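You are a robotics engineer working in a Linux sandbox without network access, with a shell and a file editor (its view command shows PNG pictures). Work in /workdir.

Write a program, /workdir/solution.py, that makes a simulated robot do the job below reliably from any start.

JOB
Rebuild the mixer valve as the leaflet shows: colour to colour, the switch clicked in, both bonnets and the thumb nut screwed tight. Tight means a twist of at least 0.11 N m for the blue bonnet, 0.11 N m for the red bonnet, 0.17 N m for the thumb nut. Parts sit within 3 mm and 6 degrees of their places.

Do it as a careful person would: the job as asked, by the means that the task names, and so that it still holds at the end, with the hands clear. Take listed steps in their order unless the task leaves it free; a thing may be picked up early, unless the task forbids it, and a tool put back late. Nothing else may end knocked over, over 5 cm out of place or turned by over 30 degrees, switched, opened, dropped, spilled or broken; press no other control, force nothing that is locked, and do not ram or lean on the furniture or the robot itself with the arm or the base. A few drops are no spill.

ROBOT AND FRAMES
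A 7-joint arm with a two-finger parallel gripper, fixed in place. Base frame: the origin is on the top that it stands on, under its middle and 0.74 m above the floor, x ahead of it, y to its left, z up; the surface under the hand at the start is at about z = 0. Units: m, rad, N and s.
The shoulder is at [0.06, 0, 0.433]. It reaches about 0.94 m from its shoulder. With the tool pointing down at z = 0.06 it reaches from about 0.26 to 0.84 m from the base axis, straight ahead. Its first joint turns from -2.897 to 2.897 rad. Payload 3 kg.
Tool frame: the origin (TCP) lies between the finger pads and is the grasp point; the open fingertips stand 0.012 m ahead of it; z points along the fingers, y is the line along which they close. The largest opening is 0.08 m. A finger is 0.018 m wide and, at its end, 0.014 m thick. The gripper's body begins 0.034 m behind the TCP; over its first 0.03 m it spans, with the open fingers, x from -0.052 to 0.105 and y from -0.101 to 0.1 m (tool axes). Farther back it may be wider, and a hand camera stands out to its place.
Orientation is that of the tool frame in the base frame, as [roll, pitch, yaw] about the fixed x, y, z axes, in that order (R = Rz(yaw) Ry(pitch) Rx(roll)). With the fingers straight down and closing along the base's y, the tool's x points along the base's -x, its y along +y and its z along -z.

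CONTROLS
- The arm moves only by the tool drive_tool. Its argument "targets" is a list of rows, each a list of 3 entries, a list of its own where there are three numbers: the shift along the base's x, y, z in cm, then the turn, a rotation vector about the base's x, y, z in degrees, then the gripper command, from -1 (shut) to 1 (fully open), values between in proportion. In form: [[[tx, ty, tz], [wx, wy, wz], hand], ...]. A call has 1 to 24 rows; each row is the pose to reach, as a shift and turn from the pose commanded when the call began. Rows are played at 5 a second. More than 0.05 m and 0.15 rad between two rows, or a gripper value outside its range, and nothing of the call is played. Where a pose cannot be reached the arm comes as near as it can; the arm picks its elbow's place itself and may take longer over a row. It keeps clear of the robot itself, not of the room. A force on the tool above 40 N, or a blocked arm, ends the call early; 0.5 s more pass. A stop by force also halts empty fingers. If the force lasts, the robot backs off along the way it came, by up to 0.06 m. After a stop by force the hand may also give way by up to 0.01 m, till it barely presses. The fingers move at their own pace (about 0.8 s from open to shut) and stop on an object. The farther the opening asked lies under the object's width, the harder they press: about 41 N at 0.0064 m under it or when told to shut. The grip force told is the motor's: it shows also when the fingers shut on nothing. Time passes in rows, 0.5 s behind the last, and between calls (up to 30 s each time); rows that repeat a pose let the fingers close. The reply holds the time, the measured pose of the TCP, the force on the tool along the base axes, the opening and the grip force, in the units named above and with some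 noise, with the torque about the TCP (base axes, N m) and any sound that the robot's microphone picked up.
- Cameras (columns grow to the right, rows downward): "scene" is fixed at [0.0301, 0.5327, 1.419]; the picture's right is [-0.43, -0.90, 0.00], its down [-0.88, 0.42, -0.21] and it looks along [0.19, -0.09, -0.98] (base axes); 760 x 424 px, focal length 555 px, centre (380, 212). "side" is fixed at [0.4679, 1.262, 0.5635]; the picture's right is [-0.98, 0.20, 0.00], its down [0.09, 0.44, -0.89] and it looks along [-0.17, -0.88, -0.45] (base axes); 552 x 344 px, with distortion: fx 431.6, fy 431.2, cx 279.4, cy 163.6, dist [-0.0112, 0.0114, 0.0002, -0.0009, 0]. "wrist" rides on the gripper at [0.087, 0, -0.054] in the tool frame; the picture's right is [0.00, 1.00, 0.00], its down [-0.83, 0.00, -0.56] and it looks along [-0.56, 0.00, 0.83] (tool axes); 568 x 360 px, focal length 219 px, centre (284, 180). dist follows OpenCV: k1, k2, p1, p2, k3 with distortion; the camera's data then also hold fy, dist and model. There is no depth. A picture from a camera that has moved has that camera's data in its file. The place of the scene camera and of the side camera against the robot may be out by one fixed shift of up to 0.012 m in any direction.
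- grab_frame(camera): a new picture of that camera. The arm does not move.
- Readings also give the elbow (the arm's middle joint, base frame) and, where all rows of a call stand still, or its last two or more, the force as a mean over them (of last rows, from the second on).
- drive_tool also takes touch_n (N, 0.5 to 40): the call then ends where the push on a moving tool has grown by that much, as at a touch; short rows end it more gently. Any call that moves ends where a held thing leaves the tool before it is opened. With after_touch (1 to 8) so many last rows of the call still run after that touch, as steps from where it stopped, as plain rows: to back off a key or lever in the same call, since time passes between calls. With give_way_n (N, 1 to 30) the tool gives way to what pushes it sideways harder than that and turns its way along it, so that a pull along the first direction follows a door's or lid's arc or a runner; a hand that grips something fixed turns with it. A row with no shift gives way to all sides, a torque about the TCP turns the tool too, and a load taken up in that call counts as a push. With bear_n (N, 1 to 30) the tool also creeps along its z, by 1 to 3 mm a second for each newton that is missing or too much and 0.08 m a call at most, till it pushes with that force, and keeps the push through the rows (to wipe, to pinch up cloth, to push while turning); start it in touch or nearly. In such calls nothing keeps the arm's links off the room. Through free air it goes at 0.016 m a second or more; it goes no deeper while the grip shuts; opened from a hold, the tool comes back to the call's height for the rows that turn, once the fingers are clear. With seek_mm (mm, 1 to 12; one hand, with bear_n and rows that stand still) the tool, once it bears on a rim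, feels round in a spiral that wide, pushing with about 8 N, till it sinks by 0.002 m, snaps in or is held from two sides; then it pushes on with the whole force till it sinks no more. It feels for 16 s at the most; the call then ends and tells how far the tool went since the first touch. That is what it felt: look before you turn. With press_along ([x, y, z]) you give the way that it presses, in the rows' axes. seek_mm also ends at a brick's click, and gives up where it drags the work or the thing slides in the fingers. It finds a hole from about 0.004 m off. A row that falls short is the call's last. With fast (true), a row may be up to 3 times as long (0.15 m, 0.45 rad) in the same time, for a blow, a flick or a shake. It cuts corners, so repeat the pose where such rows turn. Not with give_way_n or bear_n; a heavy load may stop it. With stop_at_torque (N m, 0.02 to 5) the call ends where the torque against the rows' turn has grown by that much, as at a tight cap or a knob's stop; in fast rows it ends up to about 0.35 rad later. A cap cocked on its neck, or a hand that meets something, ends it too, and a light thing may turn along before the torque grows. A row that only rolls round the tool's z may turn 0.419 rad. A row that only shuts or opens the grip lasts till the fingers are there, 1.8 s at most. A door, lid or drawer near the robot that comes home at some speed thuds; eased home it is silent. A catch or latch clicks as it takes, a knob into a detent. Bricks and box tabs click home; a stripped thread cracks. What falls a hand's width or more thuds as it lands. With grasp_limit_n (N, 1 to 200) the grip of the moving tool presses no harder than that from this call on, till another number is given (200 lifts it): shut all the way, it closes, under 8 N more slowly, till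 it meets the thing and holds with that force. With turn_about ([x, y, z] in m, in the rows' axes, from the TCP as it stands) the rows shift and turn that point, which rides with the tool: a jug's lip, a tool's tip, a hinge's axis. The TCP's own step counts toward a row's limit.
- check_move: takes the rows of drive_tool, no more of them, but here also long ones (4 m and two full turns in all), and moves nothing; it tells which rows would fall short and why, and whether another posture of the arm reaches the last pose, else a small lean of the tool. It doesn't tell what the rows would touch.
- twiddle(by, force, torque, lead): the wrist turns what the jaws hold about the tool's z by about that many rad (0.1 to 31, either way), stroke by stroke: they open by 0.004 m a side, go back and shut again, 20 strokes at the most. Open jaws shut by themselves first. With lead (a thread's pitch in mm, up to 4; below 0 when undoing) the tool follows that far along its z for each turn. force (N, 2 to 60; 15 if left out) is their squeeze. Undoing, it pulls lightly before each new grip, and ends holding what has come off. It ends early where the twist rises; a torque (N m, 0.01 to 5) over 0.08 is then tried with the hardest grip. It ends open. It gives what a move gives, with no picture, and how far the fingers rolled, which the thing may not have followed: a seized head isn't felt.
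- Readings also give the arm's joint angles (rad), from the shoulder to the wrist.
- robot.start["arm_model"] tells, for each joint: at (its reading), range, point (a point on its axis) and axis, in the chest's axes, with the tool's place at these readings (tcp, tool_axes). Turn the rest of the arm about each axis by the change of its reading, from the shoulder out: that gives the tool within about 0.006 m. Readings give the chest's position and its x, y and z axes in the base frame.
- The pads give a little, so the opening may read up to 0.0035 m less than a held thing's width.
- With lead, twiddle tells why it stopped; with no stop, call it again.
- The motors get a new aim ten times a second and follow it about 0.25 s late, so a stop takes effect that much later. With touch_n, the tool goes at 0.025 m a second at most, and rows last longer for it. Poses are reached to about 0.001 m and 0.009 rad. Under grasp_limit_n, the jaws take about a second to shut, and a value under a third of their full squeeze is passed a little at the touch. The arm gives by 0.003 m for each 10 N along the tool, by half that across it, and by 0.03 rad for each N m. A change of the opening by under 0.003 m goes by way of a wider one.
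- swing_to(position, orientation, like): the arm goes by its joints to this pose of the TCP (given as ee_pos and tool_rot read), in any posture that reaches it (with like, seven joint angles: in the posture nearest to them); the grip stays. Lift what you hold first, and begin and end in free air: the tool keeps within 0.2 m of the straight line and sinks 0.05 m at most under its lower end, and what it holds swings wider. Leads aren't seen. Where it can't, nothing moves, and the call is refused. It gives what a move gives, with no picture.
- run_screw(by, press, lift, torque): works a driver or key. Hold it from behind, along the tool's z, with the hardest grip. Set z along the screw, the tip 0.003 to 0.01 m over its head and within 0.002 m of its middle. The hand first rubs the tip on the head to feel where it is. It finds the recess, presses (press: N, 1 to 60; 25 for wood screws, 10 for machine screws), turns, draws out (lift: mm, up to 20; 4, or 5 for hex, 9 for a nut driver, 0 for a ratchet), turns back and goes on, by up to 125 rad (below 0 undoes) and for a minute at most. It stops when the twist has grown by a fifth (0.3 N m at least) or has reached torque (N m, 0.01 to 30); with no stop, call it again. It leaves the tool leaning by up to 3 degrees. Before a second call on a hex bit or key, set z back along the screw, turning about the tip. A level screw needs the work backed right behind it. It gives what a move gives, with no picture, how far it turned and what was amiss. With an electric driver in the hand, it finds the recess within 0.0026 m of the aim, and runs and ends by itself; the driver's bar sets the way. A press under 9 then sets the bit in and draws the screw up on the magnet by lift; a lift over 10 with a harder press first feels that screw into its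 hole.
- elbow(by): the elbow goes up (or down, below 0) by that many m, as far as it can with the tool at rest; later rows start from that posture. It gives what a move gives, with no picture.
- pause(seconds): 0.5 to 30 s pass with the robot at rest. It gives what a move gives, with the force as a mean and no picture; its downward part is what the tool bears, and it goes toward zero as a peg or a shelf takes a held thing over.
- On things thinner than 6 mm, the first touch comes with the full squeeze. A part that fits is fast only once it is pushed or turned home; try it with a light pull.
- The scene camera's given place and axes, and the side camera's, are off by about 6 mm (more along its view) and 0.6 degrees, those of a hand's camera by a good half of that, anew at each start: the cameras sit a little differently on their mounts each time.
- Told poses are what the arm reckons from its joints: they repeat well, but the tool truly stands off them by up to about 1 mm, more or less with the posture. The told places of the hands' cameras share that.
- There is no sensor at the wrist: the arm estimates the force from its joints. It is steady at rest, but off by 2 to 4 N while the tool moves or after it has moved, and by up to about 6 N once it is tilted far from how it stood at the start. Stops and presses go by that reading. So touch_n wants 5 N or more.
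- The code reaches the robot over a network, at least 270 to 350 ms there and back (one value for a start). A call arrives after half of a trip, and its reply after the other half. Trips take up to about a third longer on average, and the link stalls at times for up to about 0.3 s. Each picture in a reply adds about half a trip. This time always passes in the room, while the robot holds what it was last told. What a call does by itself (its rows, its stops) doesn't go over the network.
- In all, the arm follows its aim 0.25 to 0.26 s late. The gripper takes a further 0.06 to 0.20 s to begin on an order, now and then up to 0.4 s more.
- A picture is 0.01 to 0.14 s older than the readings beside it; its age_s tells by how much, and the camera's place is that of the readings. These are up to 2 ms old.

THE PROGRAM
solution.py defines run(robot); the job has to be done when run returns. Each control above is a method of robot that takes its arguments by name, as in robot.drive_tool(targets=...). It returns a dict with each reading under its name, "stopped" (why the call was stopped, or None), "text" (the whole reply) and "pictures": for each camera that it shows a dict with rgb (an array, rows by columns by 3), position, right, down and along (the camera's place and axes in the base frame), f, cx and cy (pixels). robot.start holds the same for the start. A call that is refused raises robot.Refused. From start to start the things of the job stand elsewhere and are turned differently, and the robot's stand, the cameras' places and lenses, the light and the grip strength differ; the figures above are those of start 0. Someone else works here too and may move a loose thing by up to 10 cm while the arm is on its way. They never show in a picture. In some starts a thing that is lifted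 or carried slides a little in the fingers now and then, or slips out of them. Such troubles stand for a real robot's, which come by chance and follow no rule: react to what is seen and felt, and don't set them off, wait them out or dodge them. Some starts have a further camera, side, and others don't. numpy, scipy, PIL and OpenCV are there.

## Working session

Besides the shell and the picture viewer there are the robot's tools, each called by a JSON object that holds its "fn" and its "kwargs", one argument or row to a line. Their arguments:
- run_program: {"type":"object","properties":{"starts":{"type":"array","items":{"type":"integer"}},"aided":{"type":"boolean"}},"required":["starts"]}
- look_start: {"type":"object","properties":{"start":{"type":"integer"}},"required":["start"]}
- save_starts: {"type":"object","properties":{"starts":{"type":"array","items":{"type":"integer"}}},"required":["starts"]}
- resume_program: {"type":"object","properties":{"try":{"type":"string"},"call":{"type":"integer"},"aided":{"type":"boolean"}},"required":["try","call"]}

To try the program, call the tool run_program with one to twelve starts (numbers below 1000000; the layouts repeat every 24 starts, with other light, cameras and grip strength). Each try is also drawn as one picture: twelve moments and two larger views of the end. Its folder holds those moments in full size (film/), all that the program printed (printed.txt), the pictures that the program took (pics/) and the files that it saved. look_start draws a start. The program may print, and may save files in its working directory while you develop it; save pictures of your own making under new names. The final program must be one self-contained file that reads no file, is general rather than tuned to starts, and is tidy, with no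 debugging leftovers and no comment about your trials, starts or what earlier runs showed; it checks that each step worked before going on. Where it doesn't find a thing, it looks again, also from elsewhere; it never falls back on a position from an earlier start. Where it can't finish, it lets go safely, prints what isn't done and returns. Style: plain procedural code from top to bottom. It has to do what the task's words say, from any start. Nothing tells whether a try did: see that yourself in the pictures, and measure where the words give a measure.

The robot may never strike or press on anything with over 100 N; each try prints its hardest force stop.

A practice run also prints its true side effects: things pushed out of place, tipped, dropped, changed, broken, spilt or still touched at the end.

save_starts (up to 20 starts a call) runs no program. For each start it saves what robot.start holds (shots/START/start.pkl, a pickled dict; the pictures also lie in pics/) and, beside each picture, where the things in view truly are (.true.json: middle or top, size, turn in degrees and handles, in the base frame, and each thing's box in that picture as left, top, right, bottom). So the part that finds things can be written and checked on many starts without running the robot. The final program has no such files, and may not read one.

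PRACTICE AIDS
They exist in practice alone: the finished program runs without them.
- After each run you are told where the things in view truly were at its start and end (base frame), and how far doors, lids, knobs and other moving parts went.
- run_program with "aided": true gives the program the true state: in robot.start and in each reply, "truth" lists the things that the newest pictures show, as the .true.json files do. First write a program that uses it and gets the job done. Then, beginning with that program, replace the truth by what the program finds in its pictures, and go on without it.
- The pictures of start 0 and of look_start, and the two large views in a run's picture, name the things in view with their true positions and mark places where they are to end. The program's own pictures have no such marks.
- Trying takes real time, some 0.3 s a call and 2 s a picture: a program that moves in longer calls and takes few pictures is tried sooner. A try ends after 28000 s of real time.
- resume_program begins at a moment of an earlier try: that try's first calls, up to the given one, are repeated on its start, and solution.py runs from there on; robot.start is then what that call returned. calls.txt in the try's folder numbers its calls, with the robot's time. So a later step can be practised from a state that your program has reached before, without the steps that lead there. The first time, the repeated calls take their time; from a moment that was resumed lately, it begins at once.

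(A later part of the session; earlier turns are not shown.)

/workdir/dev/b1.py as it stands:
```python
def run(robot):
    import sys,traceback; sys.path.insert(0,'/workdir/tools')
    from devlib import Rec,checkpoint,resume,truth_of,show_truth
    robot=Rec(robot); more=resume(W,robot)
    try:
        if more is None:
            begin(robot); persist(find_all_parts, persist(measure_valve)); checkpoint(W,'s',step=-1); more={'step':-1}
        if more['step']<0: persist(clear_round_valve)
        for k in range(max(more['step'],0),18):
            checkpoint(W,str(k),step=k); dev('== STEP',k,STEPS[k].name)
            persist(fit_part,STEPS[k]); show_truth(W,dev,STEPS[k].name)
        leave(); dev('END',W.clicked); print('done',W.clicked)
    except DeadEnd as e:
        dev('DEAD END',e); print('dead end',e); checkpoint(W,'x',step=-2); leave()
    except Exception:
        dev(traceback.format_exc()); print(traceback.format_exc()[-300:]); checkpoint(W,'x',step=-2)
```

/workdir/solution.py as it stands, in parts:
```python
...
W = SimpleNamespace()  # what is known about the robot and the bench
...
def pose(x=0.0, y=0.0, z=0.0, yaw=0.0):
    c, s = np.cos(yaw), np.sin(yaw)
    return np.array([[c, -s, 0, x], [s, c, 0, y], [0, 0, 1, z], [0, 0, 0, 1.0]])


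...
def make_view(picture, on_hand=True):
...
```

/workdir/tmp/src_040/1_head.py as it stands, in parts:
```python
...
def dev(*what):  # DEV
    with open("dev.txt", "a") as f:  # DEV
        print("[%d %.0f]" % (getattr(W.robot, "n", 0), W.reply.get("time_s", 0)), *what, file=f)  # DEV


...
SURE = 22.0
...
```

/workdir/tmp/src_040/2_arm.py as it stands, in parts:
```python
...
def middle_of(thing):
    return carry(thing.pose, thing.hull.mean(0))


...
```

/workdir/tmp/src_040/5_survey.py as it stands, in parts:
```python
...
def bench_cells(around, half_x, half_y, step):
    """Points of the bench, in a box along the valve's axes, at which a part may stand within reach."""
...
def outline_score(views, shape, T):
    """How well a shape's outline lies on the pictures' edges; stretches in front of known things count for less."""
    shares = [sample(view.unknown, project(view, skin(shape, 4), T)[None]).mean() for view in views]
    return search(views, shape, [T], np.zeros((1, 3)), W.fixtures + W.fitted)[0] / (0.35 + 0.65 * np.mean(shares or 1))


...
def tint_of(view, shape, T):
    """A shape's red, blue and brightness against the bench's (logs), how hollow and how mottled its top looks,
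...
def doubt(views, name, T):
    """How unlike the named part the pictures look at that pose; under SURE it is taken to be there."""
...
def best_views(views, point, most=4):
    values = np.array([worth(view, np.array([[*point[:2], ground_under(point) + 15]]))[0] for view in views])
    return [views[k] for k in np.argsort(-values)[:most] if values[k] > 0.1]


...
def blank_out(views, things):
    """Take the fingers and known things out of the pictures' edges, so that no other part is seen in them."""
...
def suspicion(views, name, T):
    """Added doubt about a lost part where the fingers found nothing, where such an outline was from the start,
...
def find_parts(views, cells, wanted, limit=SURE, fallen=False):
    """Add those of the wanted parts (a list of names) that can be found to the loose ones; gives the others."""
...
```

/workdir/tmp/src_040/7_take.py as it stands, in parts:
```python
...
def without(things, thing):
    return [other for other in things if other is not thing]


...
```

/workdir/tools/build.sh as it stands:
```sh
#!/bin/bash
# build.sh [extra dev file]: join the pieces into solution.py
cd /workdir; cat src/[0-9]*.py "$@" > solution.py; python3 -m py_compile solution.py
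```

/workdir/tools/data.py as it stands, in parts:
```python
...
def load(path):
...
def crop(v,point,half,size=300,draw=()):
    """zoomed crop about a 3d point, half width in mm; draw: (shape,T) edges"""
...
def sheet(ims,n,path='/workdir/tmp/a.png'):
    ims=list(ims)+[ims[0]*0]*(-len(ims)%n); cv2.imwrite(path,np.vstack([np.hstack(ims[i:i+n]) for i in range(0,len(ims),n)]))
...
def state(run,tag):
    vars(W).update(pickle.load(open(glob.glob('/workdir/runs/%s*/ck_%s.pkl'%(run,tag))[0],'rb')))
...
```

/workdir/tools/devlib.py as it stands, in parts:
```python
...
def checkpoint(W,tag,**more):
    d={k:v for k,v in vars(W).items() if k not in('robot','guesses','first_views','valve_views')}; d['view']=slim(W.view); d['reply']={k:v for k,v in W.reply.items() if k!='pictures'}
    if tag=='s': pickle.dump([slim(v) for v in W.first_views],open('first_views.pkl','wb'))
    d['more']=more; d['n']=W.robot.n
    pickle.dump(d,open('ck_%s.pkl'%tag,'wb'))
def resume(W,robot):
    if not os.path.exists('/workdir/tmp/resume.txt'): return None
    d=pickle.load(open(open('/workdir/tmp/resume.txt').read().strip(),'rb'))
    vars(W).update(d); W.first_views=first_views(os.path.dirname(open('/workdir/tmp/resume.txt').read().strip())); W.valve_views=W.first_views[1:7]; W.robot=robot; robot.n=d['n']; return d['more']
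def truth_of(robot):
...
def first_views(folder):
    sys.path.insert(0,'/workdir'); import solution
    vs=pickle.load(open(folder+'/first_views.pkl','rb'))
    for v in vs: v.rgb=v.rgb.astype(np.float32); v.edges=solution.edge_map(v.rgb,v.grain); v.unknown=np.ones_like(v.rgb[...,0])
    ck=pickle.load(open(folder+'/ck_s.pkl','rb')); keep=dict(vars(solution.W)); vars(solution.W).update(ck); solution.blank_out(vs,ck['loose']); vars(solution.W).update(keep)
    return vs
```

```bash
cd /workdir && for d in runs/02[6-9]_* runs/03[0-4]_*; do grep -A4 "slip at" $d/dev.txt 2>/dev/null | grep "slip at\|TROUBLE\|found" | cut -c1-170 | sed "s|^|${d#runs/} |"; done | head -120
```

```text
026_start20 [191 380]   slip at [  95.47 -233.19  -40.83] after 6.6 s
026_start20 [191 380] TROUBLE the spring slipped out of the fingers
026_start20 [204 404]   found [('spring', array([506.87, -64.8 ,  -0.07]), array([0., 0., 1.]), 0.7)] knocked [] missing [] [(0.7, 'spring', array([507., -65.,  -0.]), array([0., 0.,
026_start48 [367 851]   slip at [ 171.6  -147.16  -19.23] after 4.8 s
026_start48 [367 851] TROUBLE the tube slipped out of the fingers
026_start48 [382 874]   found [('tube', array([318.91, 309.86,  -1.28]), array([0., 0., 1.]), 7.7)] knocked [] missing [] [(7.7, 'tube', array([319., 310.,  -1.]), array([0., 0., 1.]
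026_start48 [382 874] TROUBLE the tube can't be reached
026_start48 [385 904] TROUBLE the tube can't be reached
027_start20 [383 866]   slip at [  79.27 -108.74  -16.44] after 4.0 s
027_start20 [383 866] TROUBLE the core slipped out of the fingers
027_start20 [400 892]   found [('core', array([626.27,  -9.74,   5.72]), array([ 0.94, -0.35,  0.  ]), 2.9)] knocked [] missing [] [(2.9, 'core', array([626., -10.,   6.]), array([ 0
027_start48 [478 1084]   slip at [-84.62 -55.98  20.16] after 4.5 s
027_start48 [478 1084] TROUBLE the nut slipped out of the fingers
027_start48 [498 1118]   found [('nut', array([468.4 , 455.54,  14.13]), array([ 0.,  0., -1.]), 0.4)] knocked [] missing [] [(0.4, 'nut', array([468., 456.,  14.]), array([ 0.,  0.,
027_start48 [554 1229]   slip at [-169.25  -51.67  -50.89] after 8.0 s
027_start48 [554 1229] TROUBLE the nut slipped out of the fingers
027_start48 [567 1249]   found [('nut', array([469.27, 513.14,  13.99]), array([ 0.,  0., -1.]), 1.8)] knocked [] missing [] [(1.8, 'nut', array([469., 513.,  14.]), array([ 0.,  0.,
031_start53 [369 860]   slip at [-38.94 -28.67  35.21] after 5.6 s
031_start53 [369 860] TROUBLE the core slipped out of the fingers
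031_start53 [392 896]   found [('core', array([ 418.09, -365.3 ,    5.89]), array([ 0.98, -0.18,  0.  ]), 5.8)] knocked [] missing [] [(5.8, 'core', array([ 418., -365.,    6.]), arr
031_start53 [452 1026]   slip at [-69.18 -76.49  -3.73] after 4.5 s
031_start53 [452 1026] TROUBLE the core slipped out of the fingers
031_start53 [469 1050]   found [('core', array([ 506.56, -337.57,    5.78]), array([-0.11, -0.99,  0.  ]), 5.0)] knocked [] missing [] [(5.0, 'core', array([ 507., -338.,    6.]), ar
031_start53 [626 1386]   slip at [-73.43 -21.14  34.46] after 4.4 s
031_start53 [626 1386] TROUBLE the blue coil slipped out of the fingers
031_start53 [647 1417]   found [('blue coil', array([ 463.82, -523.06,   -0.77]), array([0., 0., 1.]), 3.5)] knocked [] missing [] [(3.5, 'blue coil', array([ 464., -523.,   -1.]), a
031_start53 [690 1506]   slip at [-170.62  -99.81  -38.86] after 6.5 s
031_start53 [690 1506] TROUBLE the nut slipped out of the fingers
031_start53 [703 1530]   found [('nut', array([ 554.78, -456.48,   -0.19]), array([0., 0., 1.]), 2.0)] knocked [] missing [] [(2.0, 'nut', array([ 555., -456.,   -0.]), array([0., 0.
033_start63 [482 1032]   slip at [-356.19 -138.1   -39.07] after 3.3 s
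033_start63 [482 1032] TROUBLE the nut slipped out of the fingers
033_start63 [499 1058]   found [('nut', array([ 160.05, -178.84,   -0.  ]), array([0., 0., 1.]), 0.4)] knocked [] missing [] [(0.4, 'nut', array([ 160., -179.,   -0.]), array([0., 0.
033_start65 [411 912]   slip at [ 82.29 -54.41  38.12] after 4.3 s
033_start65 [411 912] TROUBLE the red coil slipped out of the fingers
033_start65 [432 948]   found [('red coil', array([367.58,  11.34,  -1.13]), array([0., 0., 1.]), 4.3)] knocked [] missing [] [(4.3, 'red coil', array([368.,  11.,  -1.]), array([0.,
033_start68 [555 1346]   slip at [ 113.76 -101.13  -25.01] after 6.8 s
033_start68 [555 1346] TROUBLE the tile slipped out of the fingers
033_start68 [570 1368]   found [('tile', array([643.99,  71.99,  -0.59]), array([0., 0., 1.]), 1.0)] knocked [] missing [] [(1.0, 'tile', array([644.,  72.,  -1.]), array([0., 0., 1.
033_start69 [333 747]   slip at [-118.25  -81.54  -19.7 ] after 4.7 s
033_start69 [333 747] TROUBLE the tube slipped out of the fingers
033_start69 [348 769]   found [('tube', array([ 275.43, -534.91,    7.82]), array([0.36, 0.93, 0.  ]), 5.9)] knocked [] missing [] [(5.9, 'tube', array([ 275., -535.,    8.]), array(
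033_start69 [383 836]   slip at [-88.24 -23.94  -3.81] after 5.5 s
033_start69 [383 836] TROUBLE the tube slipped out of the fingers
033_start69 [401 864]   found [('tube', array([ 162.37, -486.48,    8.91]), array([1.  , 0.03, 0.  ]), 4.5)] knocked [] missing [] [(4.5, 'tube', array([ 162., -486.,    9.]), array(
033_start71 [328 771]   slip at [120.08  14.21  -6.24] after 3.4 s
033_start71 [328 771] TROUBLE the core slipped out of the fingers
033_start71 [341 791]   found [('core', array([278.74, 245.6 ,   4.99]), array([-0.02,  1.  ,  0.  ]), 7.7)] knocked [] missing [] [(7.7, 'core', array([279., 246.,   5.]), array([-0
033_start71 [536 1183]   slip at [-323.78  -59.45  -38.72] after 3.8 s
033_start71 [536 1183] TROUBLE the nut slipped out of the fingers
033_start71 [551 1209]   found [] knocked [] missing ['nut'] [(19.7, 'nut', array([599., 616.,  12.]), array([-0.97,  0.25,  0.  ])), (21.7, 'nut', array([582., 621.,  12.]), array([
033_start71 [561 1225]   found [] knocked [] missing ['nut'] [(25.2, 'nut', array([582., 621.,  12.]), array([ 0.97, -0.26,  0.  ])), (25.3, 'nut', array([582., 621.,  12.]), array([
033_start71 [585 1271]   found [('nut', array([598.7 , 616.5 ,  12.42]), array([-0.97,  0.26,  0.  ]), 18.6)] knocked [] missing [] [(18.6, 'nut', array([599., 616.,  12.]), array([-
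033_start71 [594 1300]   slip at [-183.48 -110.84  -28.2 ] after 4.9 s
033_start71 [594 1300] TROUBLE the nut slipped out of the fingers
033_start71 [609 1326]   found [] knocked [] missing ['nut'] [(11.1, 'nut', array([446., 612.,  -2.]), array([0., 0., 1.])), (16.0, 'nut', array([446., 612.,  -3.]), array([0., 0., 1
033_start71 [627 1361]   found [('nut', array([445.78, 612.51,  -1.96]), array([0., 0., 1.]), 8.3)] knocked [] missing [] [(8.3, 'nut', array([446., 613.,  -2.]), array([0., 0., 1.])
033_start71 [746 1601]   slip at [-113.35 -229.19  -18.09] after 4.3 s
033_start71 [746 1601] TROUBLE the nut slipped out of the fingers
033_start71 [761 1623]   found [('nut', array([286.62, 569.26,  -0.3 ]), array([0., 0., 1.]), 0.7)] knocked [] missing [] [(0.7, 'nut', array([287., 569.,  -0.]), array([0., 0., 1.])
033_start72 [482 1108]   slip at [-238.36 -151.32  -38.8 ] after 4.9 s
033_start72 [482 1108] TROUBLE the nut slipped out of the fingers
033_start72 [497 1133]   found [('nut', array([368.41, 635.85,  14.03]), array([ 0.,  0., -1.]), 2.9)] knocked [] missing [] [(2.9, 'nut', array([368., 636.,  14.]), array([ 0.,  0.,
034_start66 [185 365]   slip at [ 262.74 -125.05  -80.71] after 2.0 s
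034_start66 [185 365] TROUBLE the spring slipped out of the fingers
034_start66 [202 392]   found [('spring', array([203.43, 199.34,  -0.09]), array([0., 0., 1.]), 5.6)] knocked [] missing [] [(5.6, 'spring', array([203., 199.,  -0.]), array([0., 0.,
```

```bash
cd /workdir && ls runs/040_start106/pics | grep png | tr '\n' ' ' | cut -c1-1500; tools/build.sh dev/b1.py; cat tools/rec.py; df -h /workdir | tail -1
```

```text
000_scene.png 000_side.png 000_wrist.png 002_wrist.png 005_wrist.png 007_wrist.png 010_wrist.png 012_wrist.png 015_wrist.png 017_wrist.png 020_wrist.png 022_wrist.png 025_wrist.png 027_wrist.png 030_wrist.png 032_wrist.png 035_wrist.png 037_wrist.png 041_wrist.png 045_wrist.png 049_wrist.png 051_wrist.png 064_wrist.png 068_wrist.png 070_wrist.png 083_wrist.png 086_wrist.png 088_wrist.png 091_wrist.png 098_wrist.png 102_wrist.png 106_wrist.png 108_wrist.png 111_wrist.png 118_wrist.png 122_wrist.png 126_wrist.png 128_wrist.png 130_wrist.png 137_wrist.png 142_wrist.png 145_wrist.png 147_wrist.png 150_wrist.png 155_wrist.png 161_wrist.png 164_wrist.png 167_wrist.png 177_wrist.png 180_wrist.png 182_wrist.png 185_wrist.png 190_wrist.png 194_wrist.png 198_wrist.png 200_wrist.png 202_wrist.png 208_wrist.png 212_wrist.png 215_wrist.png 217_wrist.png 224_wrist.png 226_wrist.png 228_wrist.png 230_wrist.png 233_wrist.png 235_wrist.png 237_wrist.png 239_wrist.png 241_wrist.png 243_wrist.png 246_wrist.png 249_wrist.png 251_wrist.png 253_wrist.png 255_wrist.png 258_wrist.png 260_wrist.png 262_wrist.png 264_wrist.png 266_wrist.png 268_wrist.png 270_wrist.png 273_wrist.png 276_wrist.png 278_wrist.png 280_wrist.png 282_wrist.png 
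import time,pickle
class Rec:
    """dev wrapper: logs calls and truth"""
    def __init__(s,robot):
        s.r=robot; s.start=robot.start; s.Refused=robot.Refused; s.log=[]; s.truth=[robot.start.get('truth')]; s.t0=time.time(); s.n=0; s.verbose=False
    def saw(s,W,reply):
        import numpy as np,os
        os.makedirs('views',exist_ok=True); v=slim(W.view); v.rgb=np.asarray(reply['pictures']['wrist']['rgb'],np.uint8); v.truth=reply.get('truth')
        v.held=W.held and W.held.name; v.grip=getattr(W,'grip',None); v.mount=W.mount_error
        pickle.dump(v,open('views/%03d.pkl'%s.n,'wb'))
    def __getattr__(s,name):
        f=getattr(s.r,name)
        def call(**kw):
            t=time.time(); s.n+=1; r=f(**kw)
            if name=='grab_frame': s.truth.append(r.get('truth'))
            s.log.append((name,kw,{k:v for k,v in r.items() if k!='pictures'},time.time()-t))
            if s.verbose and name!='grab_frame': print('   #%d'%s.n,name,{k:v for k,v in kw.items() if k not in('targets','like','position','orientation')},'|',r.get('stopped'),r.get('contact_force'),r.get('grip_width'))
            return r
        return call
def slim(v):
    import copy,numpy as np
    v=copy.copy(v); v.rgb=v.rgb.astype(np.float16); v.edges=None; v.unknown=None; return v
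/dev/vda        252G   17G   65G  21% /
```

{"fn": "run_program", "kwargs": {
  "starts": [106],
  "aided": true
}}

```text
start 106: the program crashed; ended at 56 s after 32 calls; force stops 0; side effects: none; picture: runs/041_start106/film.png
truly, at the start (base frame, m): ceramic sleeve middle [0.663, 0.125, 0.015], turned 151.0 degrees; white piston middle [0.671, 0.202, 0.009], turned 153.0 degrees; flow spring middle [0.709, 0.225, 0.009], turned 168.0 degrees; steel core middle [0.73, 0.06, 0.015], turned 154.0 degrees; brass tube middle [0.715, 0.183, 0.019], turned 180.0 degrees; blue coil middle [0.59, -0.015, 0.016], turned -150.0 degrees; ceramic sleeve middle [0.448, 0.212, 0.015], turned 161.0 degrees; white piston middle [0.203, 0.011, 0.009], turned 165.0 degrees; flow spring middle [0.211, 0.139, 0.009], turned -151.0 degrees; steel core middle [0.403, 0.038, 0.015], turned -147.0 degrees; brass tube middle [0.308, 0.053, 0.019], turned 170.0 degrees; red coil middle [0.316, -0.003, 0.016], turned -156.0 degrees; steel yoke middle [0.741, -0.046, 0.009], turned 179.0 degrees; cola tile middle [0.186, 0.078, 0.014], turned -141.0 degrees; blue bonnet middle [0.595, 0.103, 0.02], turned 158.0 degrees; red bonnet middle [0.409, -0.04, 0.02], turned 147.0 degrees
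truly, at the end (base frame, m): ceramic sleeve middle [0.663, 0.125, 0.015], turned 151.0 degrees; white piston middle [0.671, 0.202, 0.009], turned 153.0 degrees; flow spring middle [0.709, 0.225, 0.009], turned 168.0 degrees; steel core middle [0.73, 0.06, 0.015], turned 154.0 degrees; brass tube middle [0.715, 0.183, 0.019], turned 180.0 degrees; blue coil middle [0.59, -0.015, 0.016], turned -150.0 degrees; ceramic sleeve middle [0.448, 0.212, 0.015], turned 161.0 degrees; white piston middle [0.203, 0.011, 0.009], turned 165.0 degrees; flow spring middle [0.211, 0.139, 0.009], turned -151.0 degrees; steel core middle [0.403, 0.038, 0.015], turned -147.0 degrees; brass tube middle [0.308, 0.053, 0.019], turned 170.0 degrees; red coil middle [0.316, -0.003, 0.016], turned -156.0 degrees; steel yoke middle [0.741, -0.046, 0.009], turned 179.0 degrees; cola tile middle [0.186, 0.078, 0.014], turned -141.0 degrees; blue bonnet middle [0.595, 0.103, 0.02], turned 158.0 degrees; red bonnet middle [0.409, -0.04, 0.02], turned 147.0 degrees
                      ~~~~~~~~~~^^^^^^^^^^^^^^^
  File "/workdir/tools/devlib.py", line 9, in checkpoint
    pickle.dump(d,open('ck_%s.pkl'%tag,'wb'))
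    ~~~~~~~~~~~^^^^^^^^^^^^^^^^^^^^^^^^^^^^^^
_pickle.PicklingError: Can't pickle <class '<run_path>.Trouble'>: import of module '<run_path>' failed

Traceback (most recent call last):
  File "solution.py", line 1914, in run
    begin(robot); persist(find_all_parts, persist(measure_valve)); checkpoint(W,'s',step=-1); more={'step':-1}
                                                                   ~~~~~~~~~~^^^^^^^^^^^^^^^
  File "/workdir/tools/devlib.py", line 9, in checkpoint
    pickle.dump(d,open('ck_%s.pkl'%tag,'wb'))
    ~~~~~~~~~~~^^^^^^^^^^^^^^^^^^^^^^^^^^^^^^
_pickle.PicklingError: Can't pickle <class '<run_path>.Trouble'>: import of module '<run_path>' failed

During handling of the above exception, another exception occurred:

Traceback (most recent call last):
  File "solution.py", line 1923, in run
    dev(traceback.format_exc()); print(traceback.format_exc()[-300:]); checkpoint(W,'x',step=-2)
                                                                       ~~~~~~~~~~^^^^^^^^^^^^^^^
  File "/workdir/tools/devlib.py", line 9, in checkpoint
    pickle.dump(d,open('ck_%s.pkl'%tag,'wb'))
    ~~~~~~~~~~~^^^^^^^^^^^^^^^^^^^^^^^^^^^^^^
_pickle.PicklingError: Can't pickle <class '<run_path>.Trouble'>: import of module '<run_path>' failed
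```

```bash
cd /workdir && sed -i "s/('robot','guesses','first_views','valve_views')/('robot','guesses','first_views','valve_views','setbacks')/" tools/devlib.py && sed -i "s/W.robot=robot; robot.n=d\['n'\]/W.robot=robot; W.setbacks=(Exception,); robot.n=d['n']/" tools/devlib.py && grep -c setbacks tools/devlib.py && python3 - <<'E'
import cv2,numpy as np
ims=[]
for n in (198,200,202,208,212,215,217,224,226):
    im=cv2.imread(f'/workdir/runs/040_start106/pics/{n:03d}_wrist.png'); cv2.putText(im,str(n),(5,20),0,0.7,(0,255,255),2); ims.append(cv2.resize(im,None,fx=0.85,fy=0.85,interpolation=cv2.INTER_AREA))
cv2.imwrite('/workdir/tmp/a.png',np.vstack([np.hstack(ims[k:k+3]) for k in (0,3,6)]))
E
```

```text
2
```

{"fn": "run_program", "kwargs": {
  "starts": [106],
  "aided": true
}}

```text
start 106: the program ran to its end; ended at 1389 s after 570 calls; force stops 0; side effects: none; picture: runs/042_start106/film.png
truly, at the start (base frame, m): ceramic sleeve middle [0.663, 0.125, 0.015], turned 151.0 degrees; white piston middle [0.671, 0.202, 0.009], turned 153.0 degrees; flow spring middle [0.709, 0.225, 0.009], turned 168.0 degrees; steel core middle [0.73, 0.06, 0.015], turned 154.0 degrees; brass tube middle [0.715, 0.183, 0.019], turned 180.0 degrees; blue coil middle [0.59, -0.015, 0.016], turned -150.0 degrees; ceramic sleeve middle [0.448, 0.212, 0.015], turned 161.0 degrees; white piston middle [0.203, 0.011, 0.009], turned 165.0 degrees; flow spring middle [0.211, 0.139, 0.009], turned -151.0 degrees; steel core middle [0.403, 0.038, 0.015], turned -147.0 degrees; brass tube middle [0.308, 0.053, 0.019], turned 170.0 degrees; red coil middle [0.316, -0.003, 0.016], turned -156.0 degrees; steel yoke middle [0.741, -0.046, 0.009], turned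 179.0 degrees; cola tile middle [0.186, 0.078, 0.014], turned -141.0 degrees; blue bonnet middle [0.595, 0.103, 0.02], turned 158.0 degrees; red bonnet middle [0.409, -0.04, 0.02], turned 147.0 degrees
truly, at the end (base frame, m): ceramic sleeve middle [0.517, 0.072, 0.105], turned 150.0 degrees; white piston middle [0.484, 0.03, 0.099], turned 124.0 degrees; flow spring middle [0.483, 0.029, 0.117], turned -162.0 degrees; steel core middle [0.519, -0.028, 0.105], turned -176.0 degrees; brass tube middle [0.481, -0.028, 0.117], turned -149.0 degrees; blue coil middle [0.519, -0.029, 0.114], turned 61.0 degrees; ceramic sleeve middle [0.483, 0.03, 0.105], turned 131.0 degrees; flow spring middle [0.516, 0.072, 0.117], turned 177.0 degrees; steel core middle [0.481, -0.028, 0.105], turned -141.0 degrees; brass tube middle [0.519, -0.028, 0.117], turned 140.0 degrees; red coil middle [0.481, -0.028, 0.114], turned -36.0 degrees; steel yoke middle [0.499, -0.028, 0.126], turned 180.0 degrees; cola tile middle [0.5, 0.106, 0.104], turned 0.0 degrees; blue bonnet middle [0.517, 0.072, 0.113], turned 162.0 degrees; red bonnet middle [0.483, 0.03, 0.113], turned 151.0 degrees; thumb nut middle [0.5, -0.028, 0.142], turned 141.0 degrees
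Trouble: the sleeve is no longer where it was
done True
```

```bash
cd /workdir && cat runs/040_start106/pics/226_wrist.json | cut -c1-600; awk '{print $4}' runs/040_start106/calls.txt | grep -c grab; ls runs/040_start106/pics/*_wrist.png | wc -l; ls runs/042_start106/; cat > tmp/t50.py <<'E'
import sys,os,json; sys.path.insert(0,'/workdir/tools')
from data import *
import solution, devlib
solution.dev=lambda *a:None
state('042_start106','6'); W.first_views=devlib.first_views('/workdir/runs/042_start106'); W.valve_views=W.first_views[1:7]
fs=sorted(glob.glob('runs/040_start106/pics/*_wrist.png'))[1:]
calls=[int(l.split()[0]) for l in open('runs/040_start106/calls.txt') if 'grab' in l]
def mk(f):
    j=json.load(open(f[:-3]+'json')); j['rgb']=cv2.imread(f)[...,::-1]; W.width=12; return make_view(j)
pics={c:f for c,f in zip(calls,fs)}
def views(a,b): return [mk(pics[c]) for c in calls if a<=c<=b]
if __name__=='__main__':
    print([(c,pics[c][-13:-10]) for c in calls if c>178])
    for c in calls:
        if c>178: print(c,mk(pics[c]).tool[:3,3].round())
    print([(p.name,p.pose[:3,3].round()) for p in W.loose])
E
python3 tmp/t50.py
```

```text
{"position": [0.5829, 0.2108, 0.2089], "right": [-0.3719, 0.9283, 0.0014], "down": [0.9274, 0.3715, 0.0424], "along": [0.0389, 0.0172, -0.9991], "f": 219.3, "cx": 284.0, "cy": 180.0, "age_s": 0.085}
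85
86
calls.txt
ck_0.pkl
ck_1.pkl
ck_10.pkl
ck_11.pkl
ck_12.pkl
ck_13.pkl
ck_14.pkl
ck_15.pkl
ck_16.pkl
ck_17.pkl
ck_2.pkl
ck_3.pkl
ck_4.pkl
ck_5.pkl
ck_6.pkl
ck_7.pkl
ck_8.pkl
ck_9.pkl
ck_s.pkl
dev.txt
film
film.png
first_views.pkl
pics
printed.txt
solution.py
views
[(180, '212'), (183, '215'), (185, '217'), (191, '224'), (193, '226'), (195, '228'), (197, '230'), (199, '233'), (201, '235'), (203, '237'), (205, '239'), (207, '241'), (209, '243'), (211, '246'), (214, '249'), (216, '251'), (218, '253'), (220, '255'), (222, '258'), (224, '260'), (226, '262'), (228, '264'), (230, '266'), (232, '268'), (234, '270'), (236, '273'), (239, '276'), (241, '278'), (243, '280'), (245, '282')]
180 [223. 139.  83.]
183 [217. 140.  18.]
185 [217. 140.  18.]
191 [516. 308. 118.]
193 [625. 228. 118.]
195 [569. 215. 137.]
197 [563. 186. 136.]
199 [568. 191. 136.]
201 [360. 239. 148.]
203 [583. 259. 148.]
205 [582.  40. 147.]
207 [679. 197. 164.]
209 [616. 171. 148.]
211 [803. 194. 164.]
214 [365. 213. 148.]
216 [459. 392. 177.]
218 [443. 535. 177.]
220 [579. 446. 177.]
222 [784.  60. 177.]
224 [884. -77. 178.]
226 [714. 298. 178.]
228 [290. 619. 178.]
230 [401. 241. 178.]
232 [219. 433. 178.]
234 [129. 444. 177.]
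236 [ 27. 508. 178.]
239 [589.  -1. 177.]
241 [321.  39. 177.]
243 [332. -37. 178.]
245 [413. -21. 177.]
[('spring', array([212., 138.,   0.])), ('red bonnet', array([410., -41.,   0.])), ('blue bonnet', array([597., 102.,   0.])), ('core', array([404.,  37.,   0.])), ('core', array([732.,  59.,   0.])), ('tube', array([717., 182.,   1.])), ('tube', array([308.,  53.,  -0.])), ('red coil', array([316.,  -4.,   1.])), ('yoke', array([742., -47.,   2.])), ('nut', array([880.,  41.,   1.])), ('tile', array([186.,  77.,   1.])), ('blue coil', array([666.,  16.,   0.]))]
```

```bash
cd /workdir && cat > tmp/t51.py <<'E'
exec(open('tmp/t50.py').read().split("if __name__")[0])
sp=[p for p in W.loose if p.name=='spring'][0]; W.loose=without(W.loose,sp); W.lost=[sp]; W.failed=[]
around=np.array([500,170,0.])
ims=[]
for (a,b,half,lim) in ((191,199,120,.5),(201,214,250,1),(216,245,600,1)):
    vs=views(a,b); cells=bench_cells(around,half,half,4)
    blank_out(vs,[W.valve]); blank_out(vs,W.fitted+W.loose)
    t=time.time(); n=len(W.loose); print(half,find_parts(vs,cells,['spring'],lim*SURE,True),time.time()-t); W.loose=W.loose[:n]
    for u,p in sorted(W.guesses,key=lambda g:g[0])[:3]:
        sh=best_views(vs,middle_of(p)); print(round(u,1),middle_of(p).round(1),p.pose[:3,2],len(sh),'doubt %.1f susp %.1f outline %.2f'%(doubt(sh,p.name,p.pose),suspicion(sh,p.name,p.pose),outline_score(sh,p.shape,p.pose)),np.mean([tint_of(v,p.shape,p.pose) for v in sh],0))
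        if u<40: ims+=[crop(v,middle_of(p),50,300,[(p.shape,p.pose)]) for v in sh[:2]]
sheet(ims,4)
E
python3 tmp/t51.py
```

```text
120 ['spring'] 3.8413050174713135
72.3 [394.5 260.3   5.9] [ 0.09 -1.    0.  ] 2 doubt 37.5 susp 34.8 outline 0.14 [0.08 0.01 0.08 0.   0.   0.04 1.34]
79.3 [477.2  79.5   5.8] [ 1.   -0.02  0.  ] 3 doubt 65.1 susp 14.2 outline 0.09 [-0.01 -0.03 -0.21  0.    0.    0.03  1.91]
82.8 [382.4 260.    5.8] [0.08 1.   0.  ] 2 doubt 42.9 susp 40.0 outline 0.13 [ 0.08  0.01 -0.    0.    0.    0.14  1.25]
250 ['spring'] 7.3723297119140625
48.5 [508.5 104.5   5.7] [0.09 1.   0.  ] 4 doubt 44.1 susp 4.4 outline 0.15 [ 0.03  0.   -0.48  0.    0.    0.13  1.28]
56.9 [473.6 104.6   6.1] [-0.26  0.96  0.  ] 4 doubt 56.7 susp 0.1 outline 0.11 [ 0.01 -0.   -0.33  0.    0.    0.08  1.36]
61.7 [251.1 276.2   5.7] [ 0.03 -1.    0.  ] 1 doubt 22.6 susp 34.1 outline 0.21 [ 0.4  -0.03  0.03  0.    0.    0.11  1.35]
600 [] 12.465942859649658
13.0 [464.5 -76.8   5.6] [-0.18  0.98  0.  ] 2 doubt 9.7 susp 3.3 outline 0.29 [0.05 0.02 0.15 0.   0.   0.07 1.  ]
15.2 [515.7 -76.2   5.8] [ 0.16 -0.99  0.  ] 2 doubt 10.8 susp 4.4 outline 0.34 [0.04 0.01 0.1  0.   0.   0.03 0.95]
20.2 [469.  -76.2   5.7] [ 0.15 -0.99  0.  ] 2 doubt 10.0 susp 10.2 outline 0.29 [0.05 0.02 0.15 0.   0.   0.07 1.01]
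```

View /workdir/tmp/a.png

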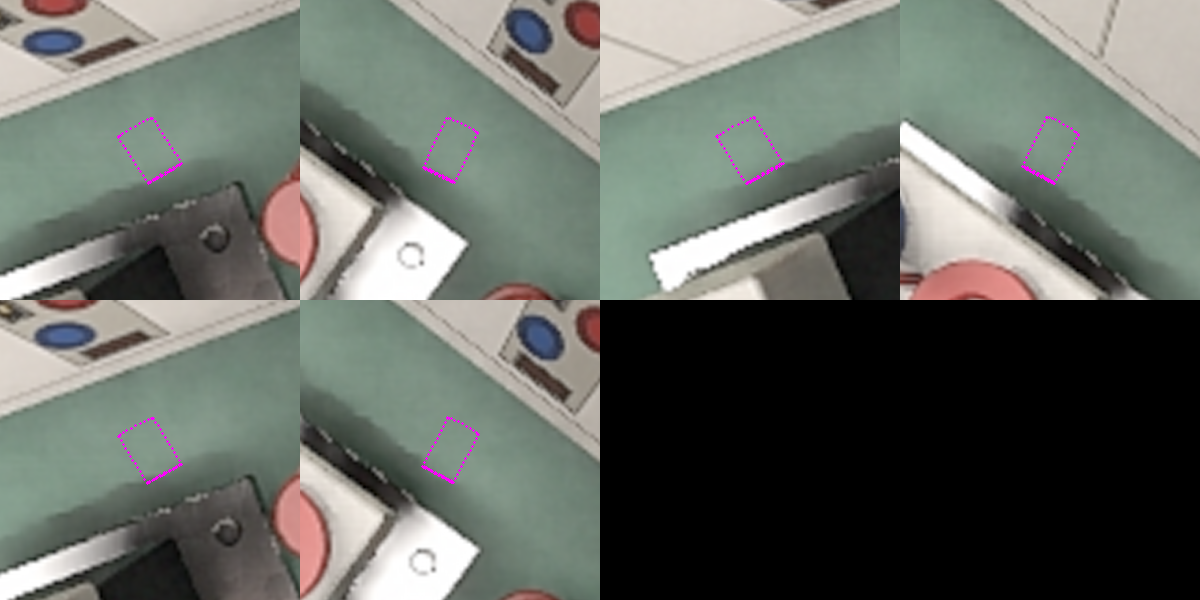

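```bash
cd /workdir && grep -H "  found" runs/0[23]*/dev.txt | grep -v "found [0-9a-zA-Z]* *\[\]" | python3 -c "
import sys,re,collections
for l in sys.stdin:
    m=re.match(r'runs/(\S+)/dev.txt:\[(\d+) \d+\]\s+found (\S*) ?\[\(\'([a-z ]+)\', array\(\[(.*?)\]\), array\(\[(.*?)\]\), ([\d.]+)',l)
    if m and m.group(4) in('spring','piston','core','sleeve','yoke','switch'): print(m.group(1),m.group(2),m.group(3),m.group(4),[round(float(x)) for x in m.group(5).split(',')],[round(float(x),1) for x in m.group(6).split(',')],m.group(7))
"
```

```text
023_start10 91  piston [620, 188, 6] [0.8, 0.5, 0.0] 1.1
023_start10 117  piston [635, 199, -1] [0.0, 0.0, 1.0] 2.6
023_start11 57  yoke [540, -359, -1] [0.0, 0.0, 1.0] 0.4
023_start11 117  sleeve [595, -59, 10] [0.7, -0.7, 0.0] 2.5
023_start11 142  sleeve [604, -68, 0] [0.0, 0.0, 1.0] 0.4
023_start11 241  switch [444, 53, 0] [0.0, 0.0, 1.0] 0.6
023_start12 59  switch [435, 225, 1] [0.0, 0.0, 1.0] 0.4
023_start12 81  core [601, 89, 6] [1.0, -0.2, 0.0] 4.8
023_start12 107  core [651, 92, 0] [0.0, 0.0, 1.0] 3.3
023_start12 199  spring [529, 272, 6] [-0.0, -1.0, 0.0] 11.6
023_start12 223  spring [549, 287, 6] [-0.0, -1.0, 0.0] 19.6
023_start12 242  spring [677, 205, 6] [-0.4, -0.9, 0.0] 18.7
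023_start12 265  spring [612, 253, 6] [-0.0, 1.0, 0.0] 21.4
023_start12 288  sleeve [484, 125, 0] [0.0, 0.0, 1.0] 3.2
023_start12 311  spring [713, 271, 5] [0.0, -1.0, 0.0] 13.5
023_start7 76  piston [429, 304, 6] [0.3, -1.0, 0.0] 0.5
023_start7 99  piston [418, 303, 6] [-0.2, 1.0, 0.0] 0.5
023_start7 125  piston [417, 327, -1] [0.0, 0.0, 1.0] 0.4
023_start8 55  yoke [684, -21, 17] [-0.0, 0.0, -1.0] 0.2
023_start8 79  yoke [666, -54, 17] [0.0, 0.0, -1.0] 0.2
023_start8 103  yoke [706, 36, 17] [0.0, 0.0, -1.0] 0.4
023_start8 127  yoke [701, -14, 16] [0.0, 0.0, -1.0] 0.0
023_start8 152  yoke [686, 37, 18] [-0.0, 0.0, -1.0] 0.4
023_start8 175  yoke [671, -16, 17] [0.0, 0.0, -1.0] 0.1
023_start8 198  yoke [680, 5, 16] [-0.0, 0.0, -1.0] 0.3
023_start8 224  sleeve [569, 213, 9] [-0.5, 0.9, 0.0] 3.5
023_start8 249  yoke [653, -40, 17] [0.0, 0.0, -1.0] 0.2
023_start8 275  sleeve [561, 228, 0] [0.0, 0.0, 1.0] 0.4
023_start8 314  yoke [665, -14, 16] [0.0, 0.0, -1.0] 0.1
023_start8 339  yoke [656, 37, 17] [-0.0, 0.0, -1.0] 0.3
023_start8 363  yoke [674, 84, 17] [0.0, 0.0, -1.0] 0.4
023_start8 414  yoke [654, -8, 17] [0.0, 0.0, -1.0] 0.1
023_start8 464  yoke [674, 54, 16] [0.0, 0.0, -1.0] 0.2
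023_start8 489  yoke [666, 96, 13] [1.0, -0.2, 0.0] 3.6
023_start8 512  yoke [666, 36, 12] [1.0, -0.2, 0.0] 5.0
023_start8 552  yoke [704, -6, 17] [-0.0, 0.0, -1.0] 0.3
023_start8 590  switch [388, 184, 0] [0.0, 0.0, 1.0] 1.1
023_start8 614  yoke [700, -62, 16] [0.0, 0.0, -1.0] 0.1
023_start8 639  yoke [686, 37, 17] [-0.0, 0.0, -1.0] 0.2
023_start8 662  yoke [686, -16, 17] [0.0, 0.0, -1.0] 0.0
023_start8 685  yoke [680, -12, 17] [0.0, 0.0, -1.0] 0.1
023_start8 709  yoke [691, 38, 16] [0.0, 0.0, -1.0] 0.2
023_start8 733  yoke [729, 82, 13] [-1.0, 0.1, 0.0] 1.7
023_start9 70  switch [338, 256, 5] [-0.6, -0.8, 0.0] 2.6
023_start9 93  switch [350, 302, 6] [0.2, -1.0, 0.0] 3.0
023_start9 117  switch [351, 275, 0] [0.0, 0.0, 1.0] 0.1
023_start9 181  core [476, -13, 30] [0.0, 0.0, -1.0] 9.5
023_start9 219  core [601, -135, 6] [1.0, -0.1, 0.0] 15.4
023_start9 389  spring [434, 284, 6] [-0.8, -0.6, 0.0] 1.5
023_start9 413  spring [435, 276, 6] [-1.0, 0.1, 0.0] 0.3
023_start9 434  spring [474, 263, 5] [0.1, -1.0, 0.0] 0.9
023_start9 458  spring [482, 279, 6] [-1.0, -0.1, 0.0] 0.2
023_start9 481  spring [462, 278, 6] [1.0, -0.3, 0.0] 1.3
023_start9 505  spring [480, 278, 5] [-1.0, -0.1, 0.0] 0.6
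023_start9 528  spring [480, 272, 6] [-0.8, 0.6, 0.0] 2.3
023_start9 552  spring [469, 277, 0] [0.0, 0.0, 1.0] 0.3
024_start15 427  yoke [256, -119, 17] [0.0, -0.0, -1.0] 0.7
024_start15 454  yoke [385, -191, -1] [0.0, 0.0, 1.0] 0.1
026_start20 100  sleeve [661, -49, 0] [0.0, 0.0, 1.0] 0.6
026_start20 204  spring [507, -65, 0] [0.0, 0.0, 1.0] 0.7
027_start20 87  sleeve [444, 116, 0] [0.0, 0.0, 1.0] 5.5
027_start20 214  spring [715, -13, 0] [0.0, 0.0, 1.0] 4.8
027_start20 400  core [626, -10, 6] [0.9, -0.3, 0.0] 2.9
027_start20 424  core [619, -33, 0] [0.0, 0.0, 1.0] 4.4
027_start20 532  yoke [327, 92, 0] [0.0, 0.0, 1.0] 0.2
027_start50 71  switch [225, 141, 1] [0.0, 0.0, 1.0] 0.4
031_start53 392  core [418, -365, 6] [1.0, -0.2, 0.0] 5.8
031_start53 416  core [553, -285, 6] [1.0, -0.2, 0.0] 8.4
031_start53 443  core [568, -288, 0] [0.0, 0.0, 1.0] 7.3
031_start53 469  core [507, -338, 6] [-0.1, -1.0, 0.0] 5.0
031_start53 509  core [567, -270, 7] [0.3, -1.0, 0.0] 5.1
031_start53 536  core [566, -288, -1] [0.0, 0.0, 1.0] 4.4
033_start63 98  switch [758, -127, 0] [0.0, 0.0, 1.0] 0.6
033_start65 95  switch [314, -124, 0] [0.0, 0.0, 1.0] 8.1
033_start68 83  sleeve [445, 117, 0] [0.0, 0.0, 1.0] 5.1
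033_start71 341  core [279, 246, 5] [-0.0, 1.0, 0.0] 7.7
033_start71 385  core [405, 498, 5] [-0.0, 1.0, 0.0] 5.3
033_start71 411  core [404, 516, -1] [0.0, 0.0, 1.0] 2.1
033_start72 183  piston [481, 516, -1] [0.0, 0.0, 1.0] 2.4
034_start66 202  spring [203, 199, 0] [0.0, 0.0, 1.0] 5.6
035_start81 302  core [396, 91, 6] [-0.2, 1.0, 0.0] 7.2
035_start81 345  core [385, 234, 6] [-0.4, 0.9, 0.0] 2.9
035_start81 372  core [379, 247, 0] [0.0, 0.0, 1.0] 3.3
035_start83 83  core [381, -280, 2] [1.0, -0.1, 0.2] 5.7
035_start83 180  sleeve [534, -183, 10] [0.9, -0.4, 0.0] 9.0
035_start83 222  sleeve [560, -177, 10] [0.9, -0.4, 0.0] 4.1
035_start83 249  sleeve [571, -186, 0] [0.0, 0.0, 1.0] 0.1
035_start83 326  piston [445, -90, 97] [-0.7, 0.7, -0.1] 19.2
035_start83 468  piston [386, -252, 10] [0.7, 0.7, 0.1] 8.7
035_start84 288  core [571, -36, 6] [-0.0, 1.0, 0.0] 3.5
035_start84 313  core [650, 62, 5] [0.0, 1.0, 0.0] 4.5
035_start84 337  core [651, 75, -1] [0.0, 0.0, 1.0] 3.7
035_start85 98  sleeve [493, 134, 0] [0.0, 0.0, 1.0] 1.0
035_start85 259  piston [495, -56, 6] [-1.0, 0.0, 0.0] 20.7
035_start86 101  switch [476, 67, 0] [0.0, 0.0, 1.0] 0.9
035_start86 216  piston [520, 47, 89] [0.0, 0.0, 1.0] 4.1
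035_start86 377  piston [574, 99, 97] [0.0, 1.0, 0.0] 31.9
035_start86 510  piston [581, 117, 97] [-0.0, -1.0, 0.0] 22.3
035_start86 563  piston [554, -47, 6] [0.1, -1.0, 0.0] 8.5
035_start87 430  core [566, -102, 118] [-0.0, 0.0, -1.0] 4.1
035_start87 482  core [566, -102, 119] [0.0, 0.0, -1.0] 8.2
035_start87 506  core [415, -282, 29] [0.0, 0.0, -1.0] 5.0
035_start87 530  core [425, -291, 6] [-0.7, 0.7, 0.0] 8.1
035_start87 555  core [414, -282, 1] [0.0, 0.0, 1.0] 6.2
035_start88 417  core [529, 236, 95] [0.0, 1.0, 0.0] 6.6
035_start88 558  core [527, 181, 95] [-0.0, 1.0, 0.0] 1.5
035_start88 594  core [548, 164, 32] [0.2, -0.1, -1.0] 18.0
035_start88 635  core [492, 105, 95] [-1.0, 0.0, 0.0] 13.8
035_start88 672  core [494, 81, 95] [-1.0, -0.0, 0.0] 19.3
035_start88 791  core [467, 130, 95] [-0.0, -1.0, 0.0] 9.9
039_start89 175 None piston [494, 54, 96] [0.1, 1.0, 0.0] 11.2
039_start89 200 120 piston [619, 174, 6] [0.1, 1.0, 0.0] 1.0
039_start89 226 120 piston [623, 182, 0] [0.0, 0.0, 1.0] 0.8
039_start89 265 120 spring [720, 161, 0] [0.0, 0.0, 1.0] 10.3
039_start90 70 120 sleeve [367, 518, 0] [0.0, 0.0, 1.0] 0.2
039_start91 115 120 switch [351, -259, 0] [0.0, 0.0, 1.0] 1.2
039_start91 262 120 spring [415, -358, 0] [0.0, 0.0, 1.0] 2.3
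039_start92 58 120 sleeve [432, 64, 0] [0.0, 0.0, 1.0] 0.3
039_start92 171 120 piston [576, 122, 6] [0.9, 0.5, 0.0] 0.8
039_start92 213 120 piston [650, 73, -1] [0.0, 0.0, 1.0] 1.3
039_start92 289 250 spring [199, -46, 0] [0.0, 0.0, 1.0] 15.4
039_start93 158 120 piston [239, -469, 6] [0.9, 0.4, 0.0] 0.8
039_start93 184 120 piston [283, -551, 6] [1.0, 0.3, 0.0] 1.1
039_start93 209 120 piston [288, -550, 0] [0.0, 0.0, 1.0] 1.9
039_start94 126 120 switch [690, 59, 6] [-1.0, -0.1, 0.0] 2.5
039_start94 150 120 switch [706, 34, 6] [-1.0, -0.1, 0.0] 2.4
039_start94 180 120 switch [530, 181, 0] [0.0, 0.0, 1.0] 0.5
039_start94 445 120 core [597, 44, 5] [-0.6, -0.8, 0.0] 9.6
039_start94 468 120 core [663, 48, 6] [0.1, -1.0, 0.0] 3.3
039_start94 492 120 core [664, 18, 0] [0.0, 0.0, 1.0] 1.8
039_start94 669 250 yoke [757, 11, 17] [0.0, 0.0, -1.0] 2.2
039_start94 691 120 yoke [753, 2, 16] [0.0, 0.0, -1.0] 1.5
039_start94 715 120 yoke [659, 103, 17] [-0.0, 0.0, -1.0] 0.1
039_start94 739 120 yoke [652, 86, 39] [-0.2, 1.0, 0.0] 5.7
039_start94 763 120 yoke [649, 96, 0] [0.0, 0.0, 1.0] 0.3
039_start95 136 None sleeve [337, 405, 99] [-0.7, -0.7, 0.0] 7.2
039_start95 177 120 sleeve [283, 553, 9] [0.4, 0.9, 0.0] 3.4
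039_start95 204 120 sleeve [289, 566, 0] [0.0, 0.0, 1.0] 2.3
039_start95 265 120 piston [318, 634, -2] [0.0, 0.0, 1.0] 6.0
039_start95 343 250 spring [80, 368, 5] [-0.6, 0.8, 0.0] 2.3
039_start95 392 120 spring [292, 567, 0] [0.0, 0.0, 1.0] 2.1
039_start95 541 120 core [253, 378, 6] [-0.7, 0.7, 0.0] 9.3
039_start95 589 120 core [289, 566, 0] [0.0, 0.0, 1.0] 4.6
039_start96 128 120 switch [465, 398, 1] [0.0, 0.0, 1.0] 1.5
039_start96 266 120 spring [332, 513, 0] [0.0, 0.0, 1.0] 7.1
039_start96 443 None core [416, 307, 95] [-0.8, 0.6, 0.0] 10.4
```

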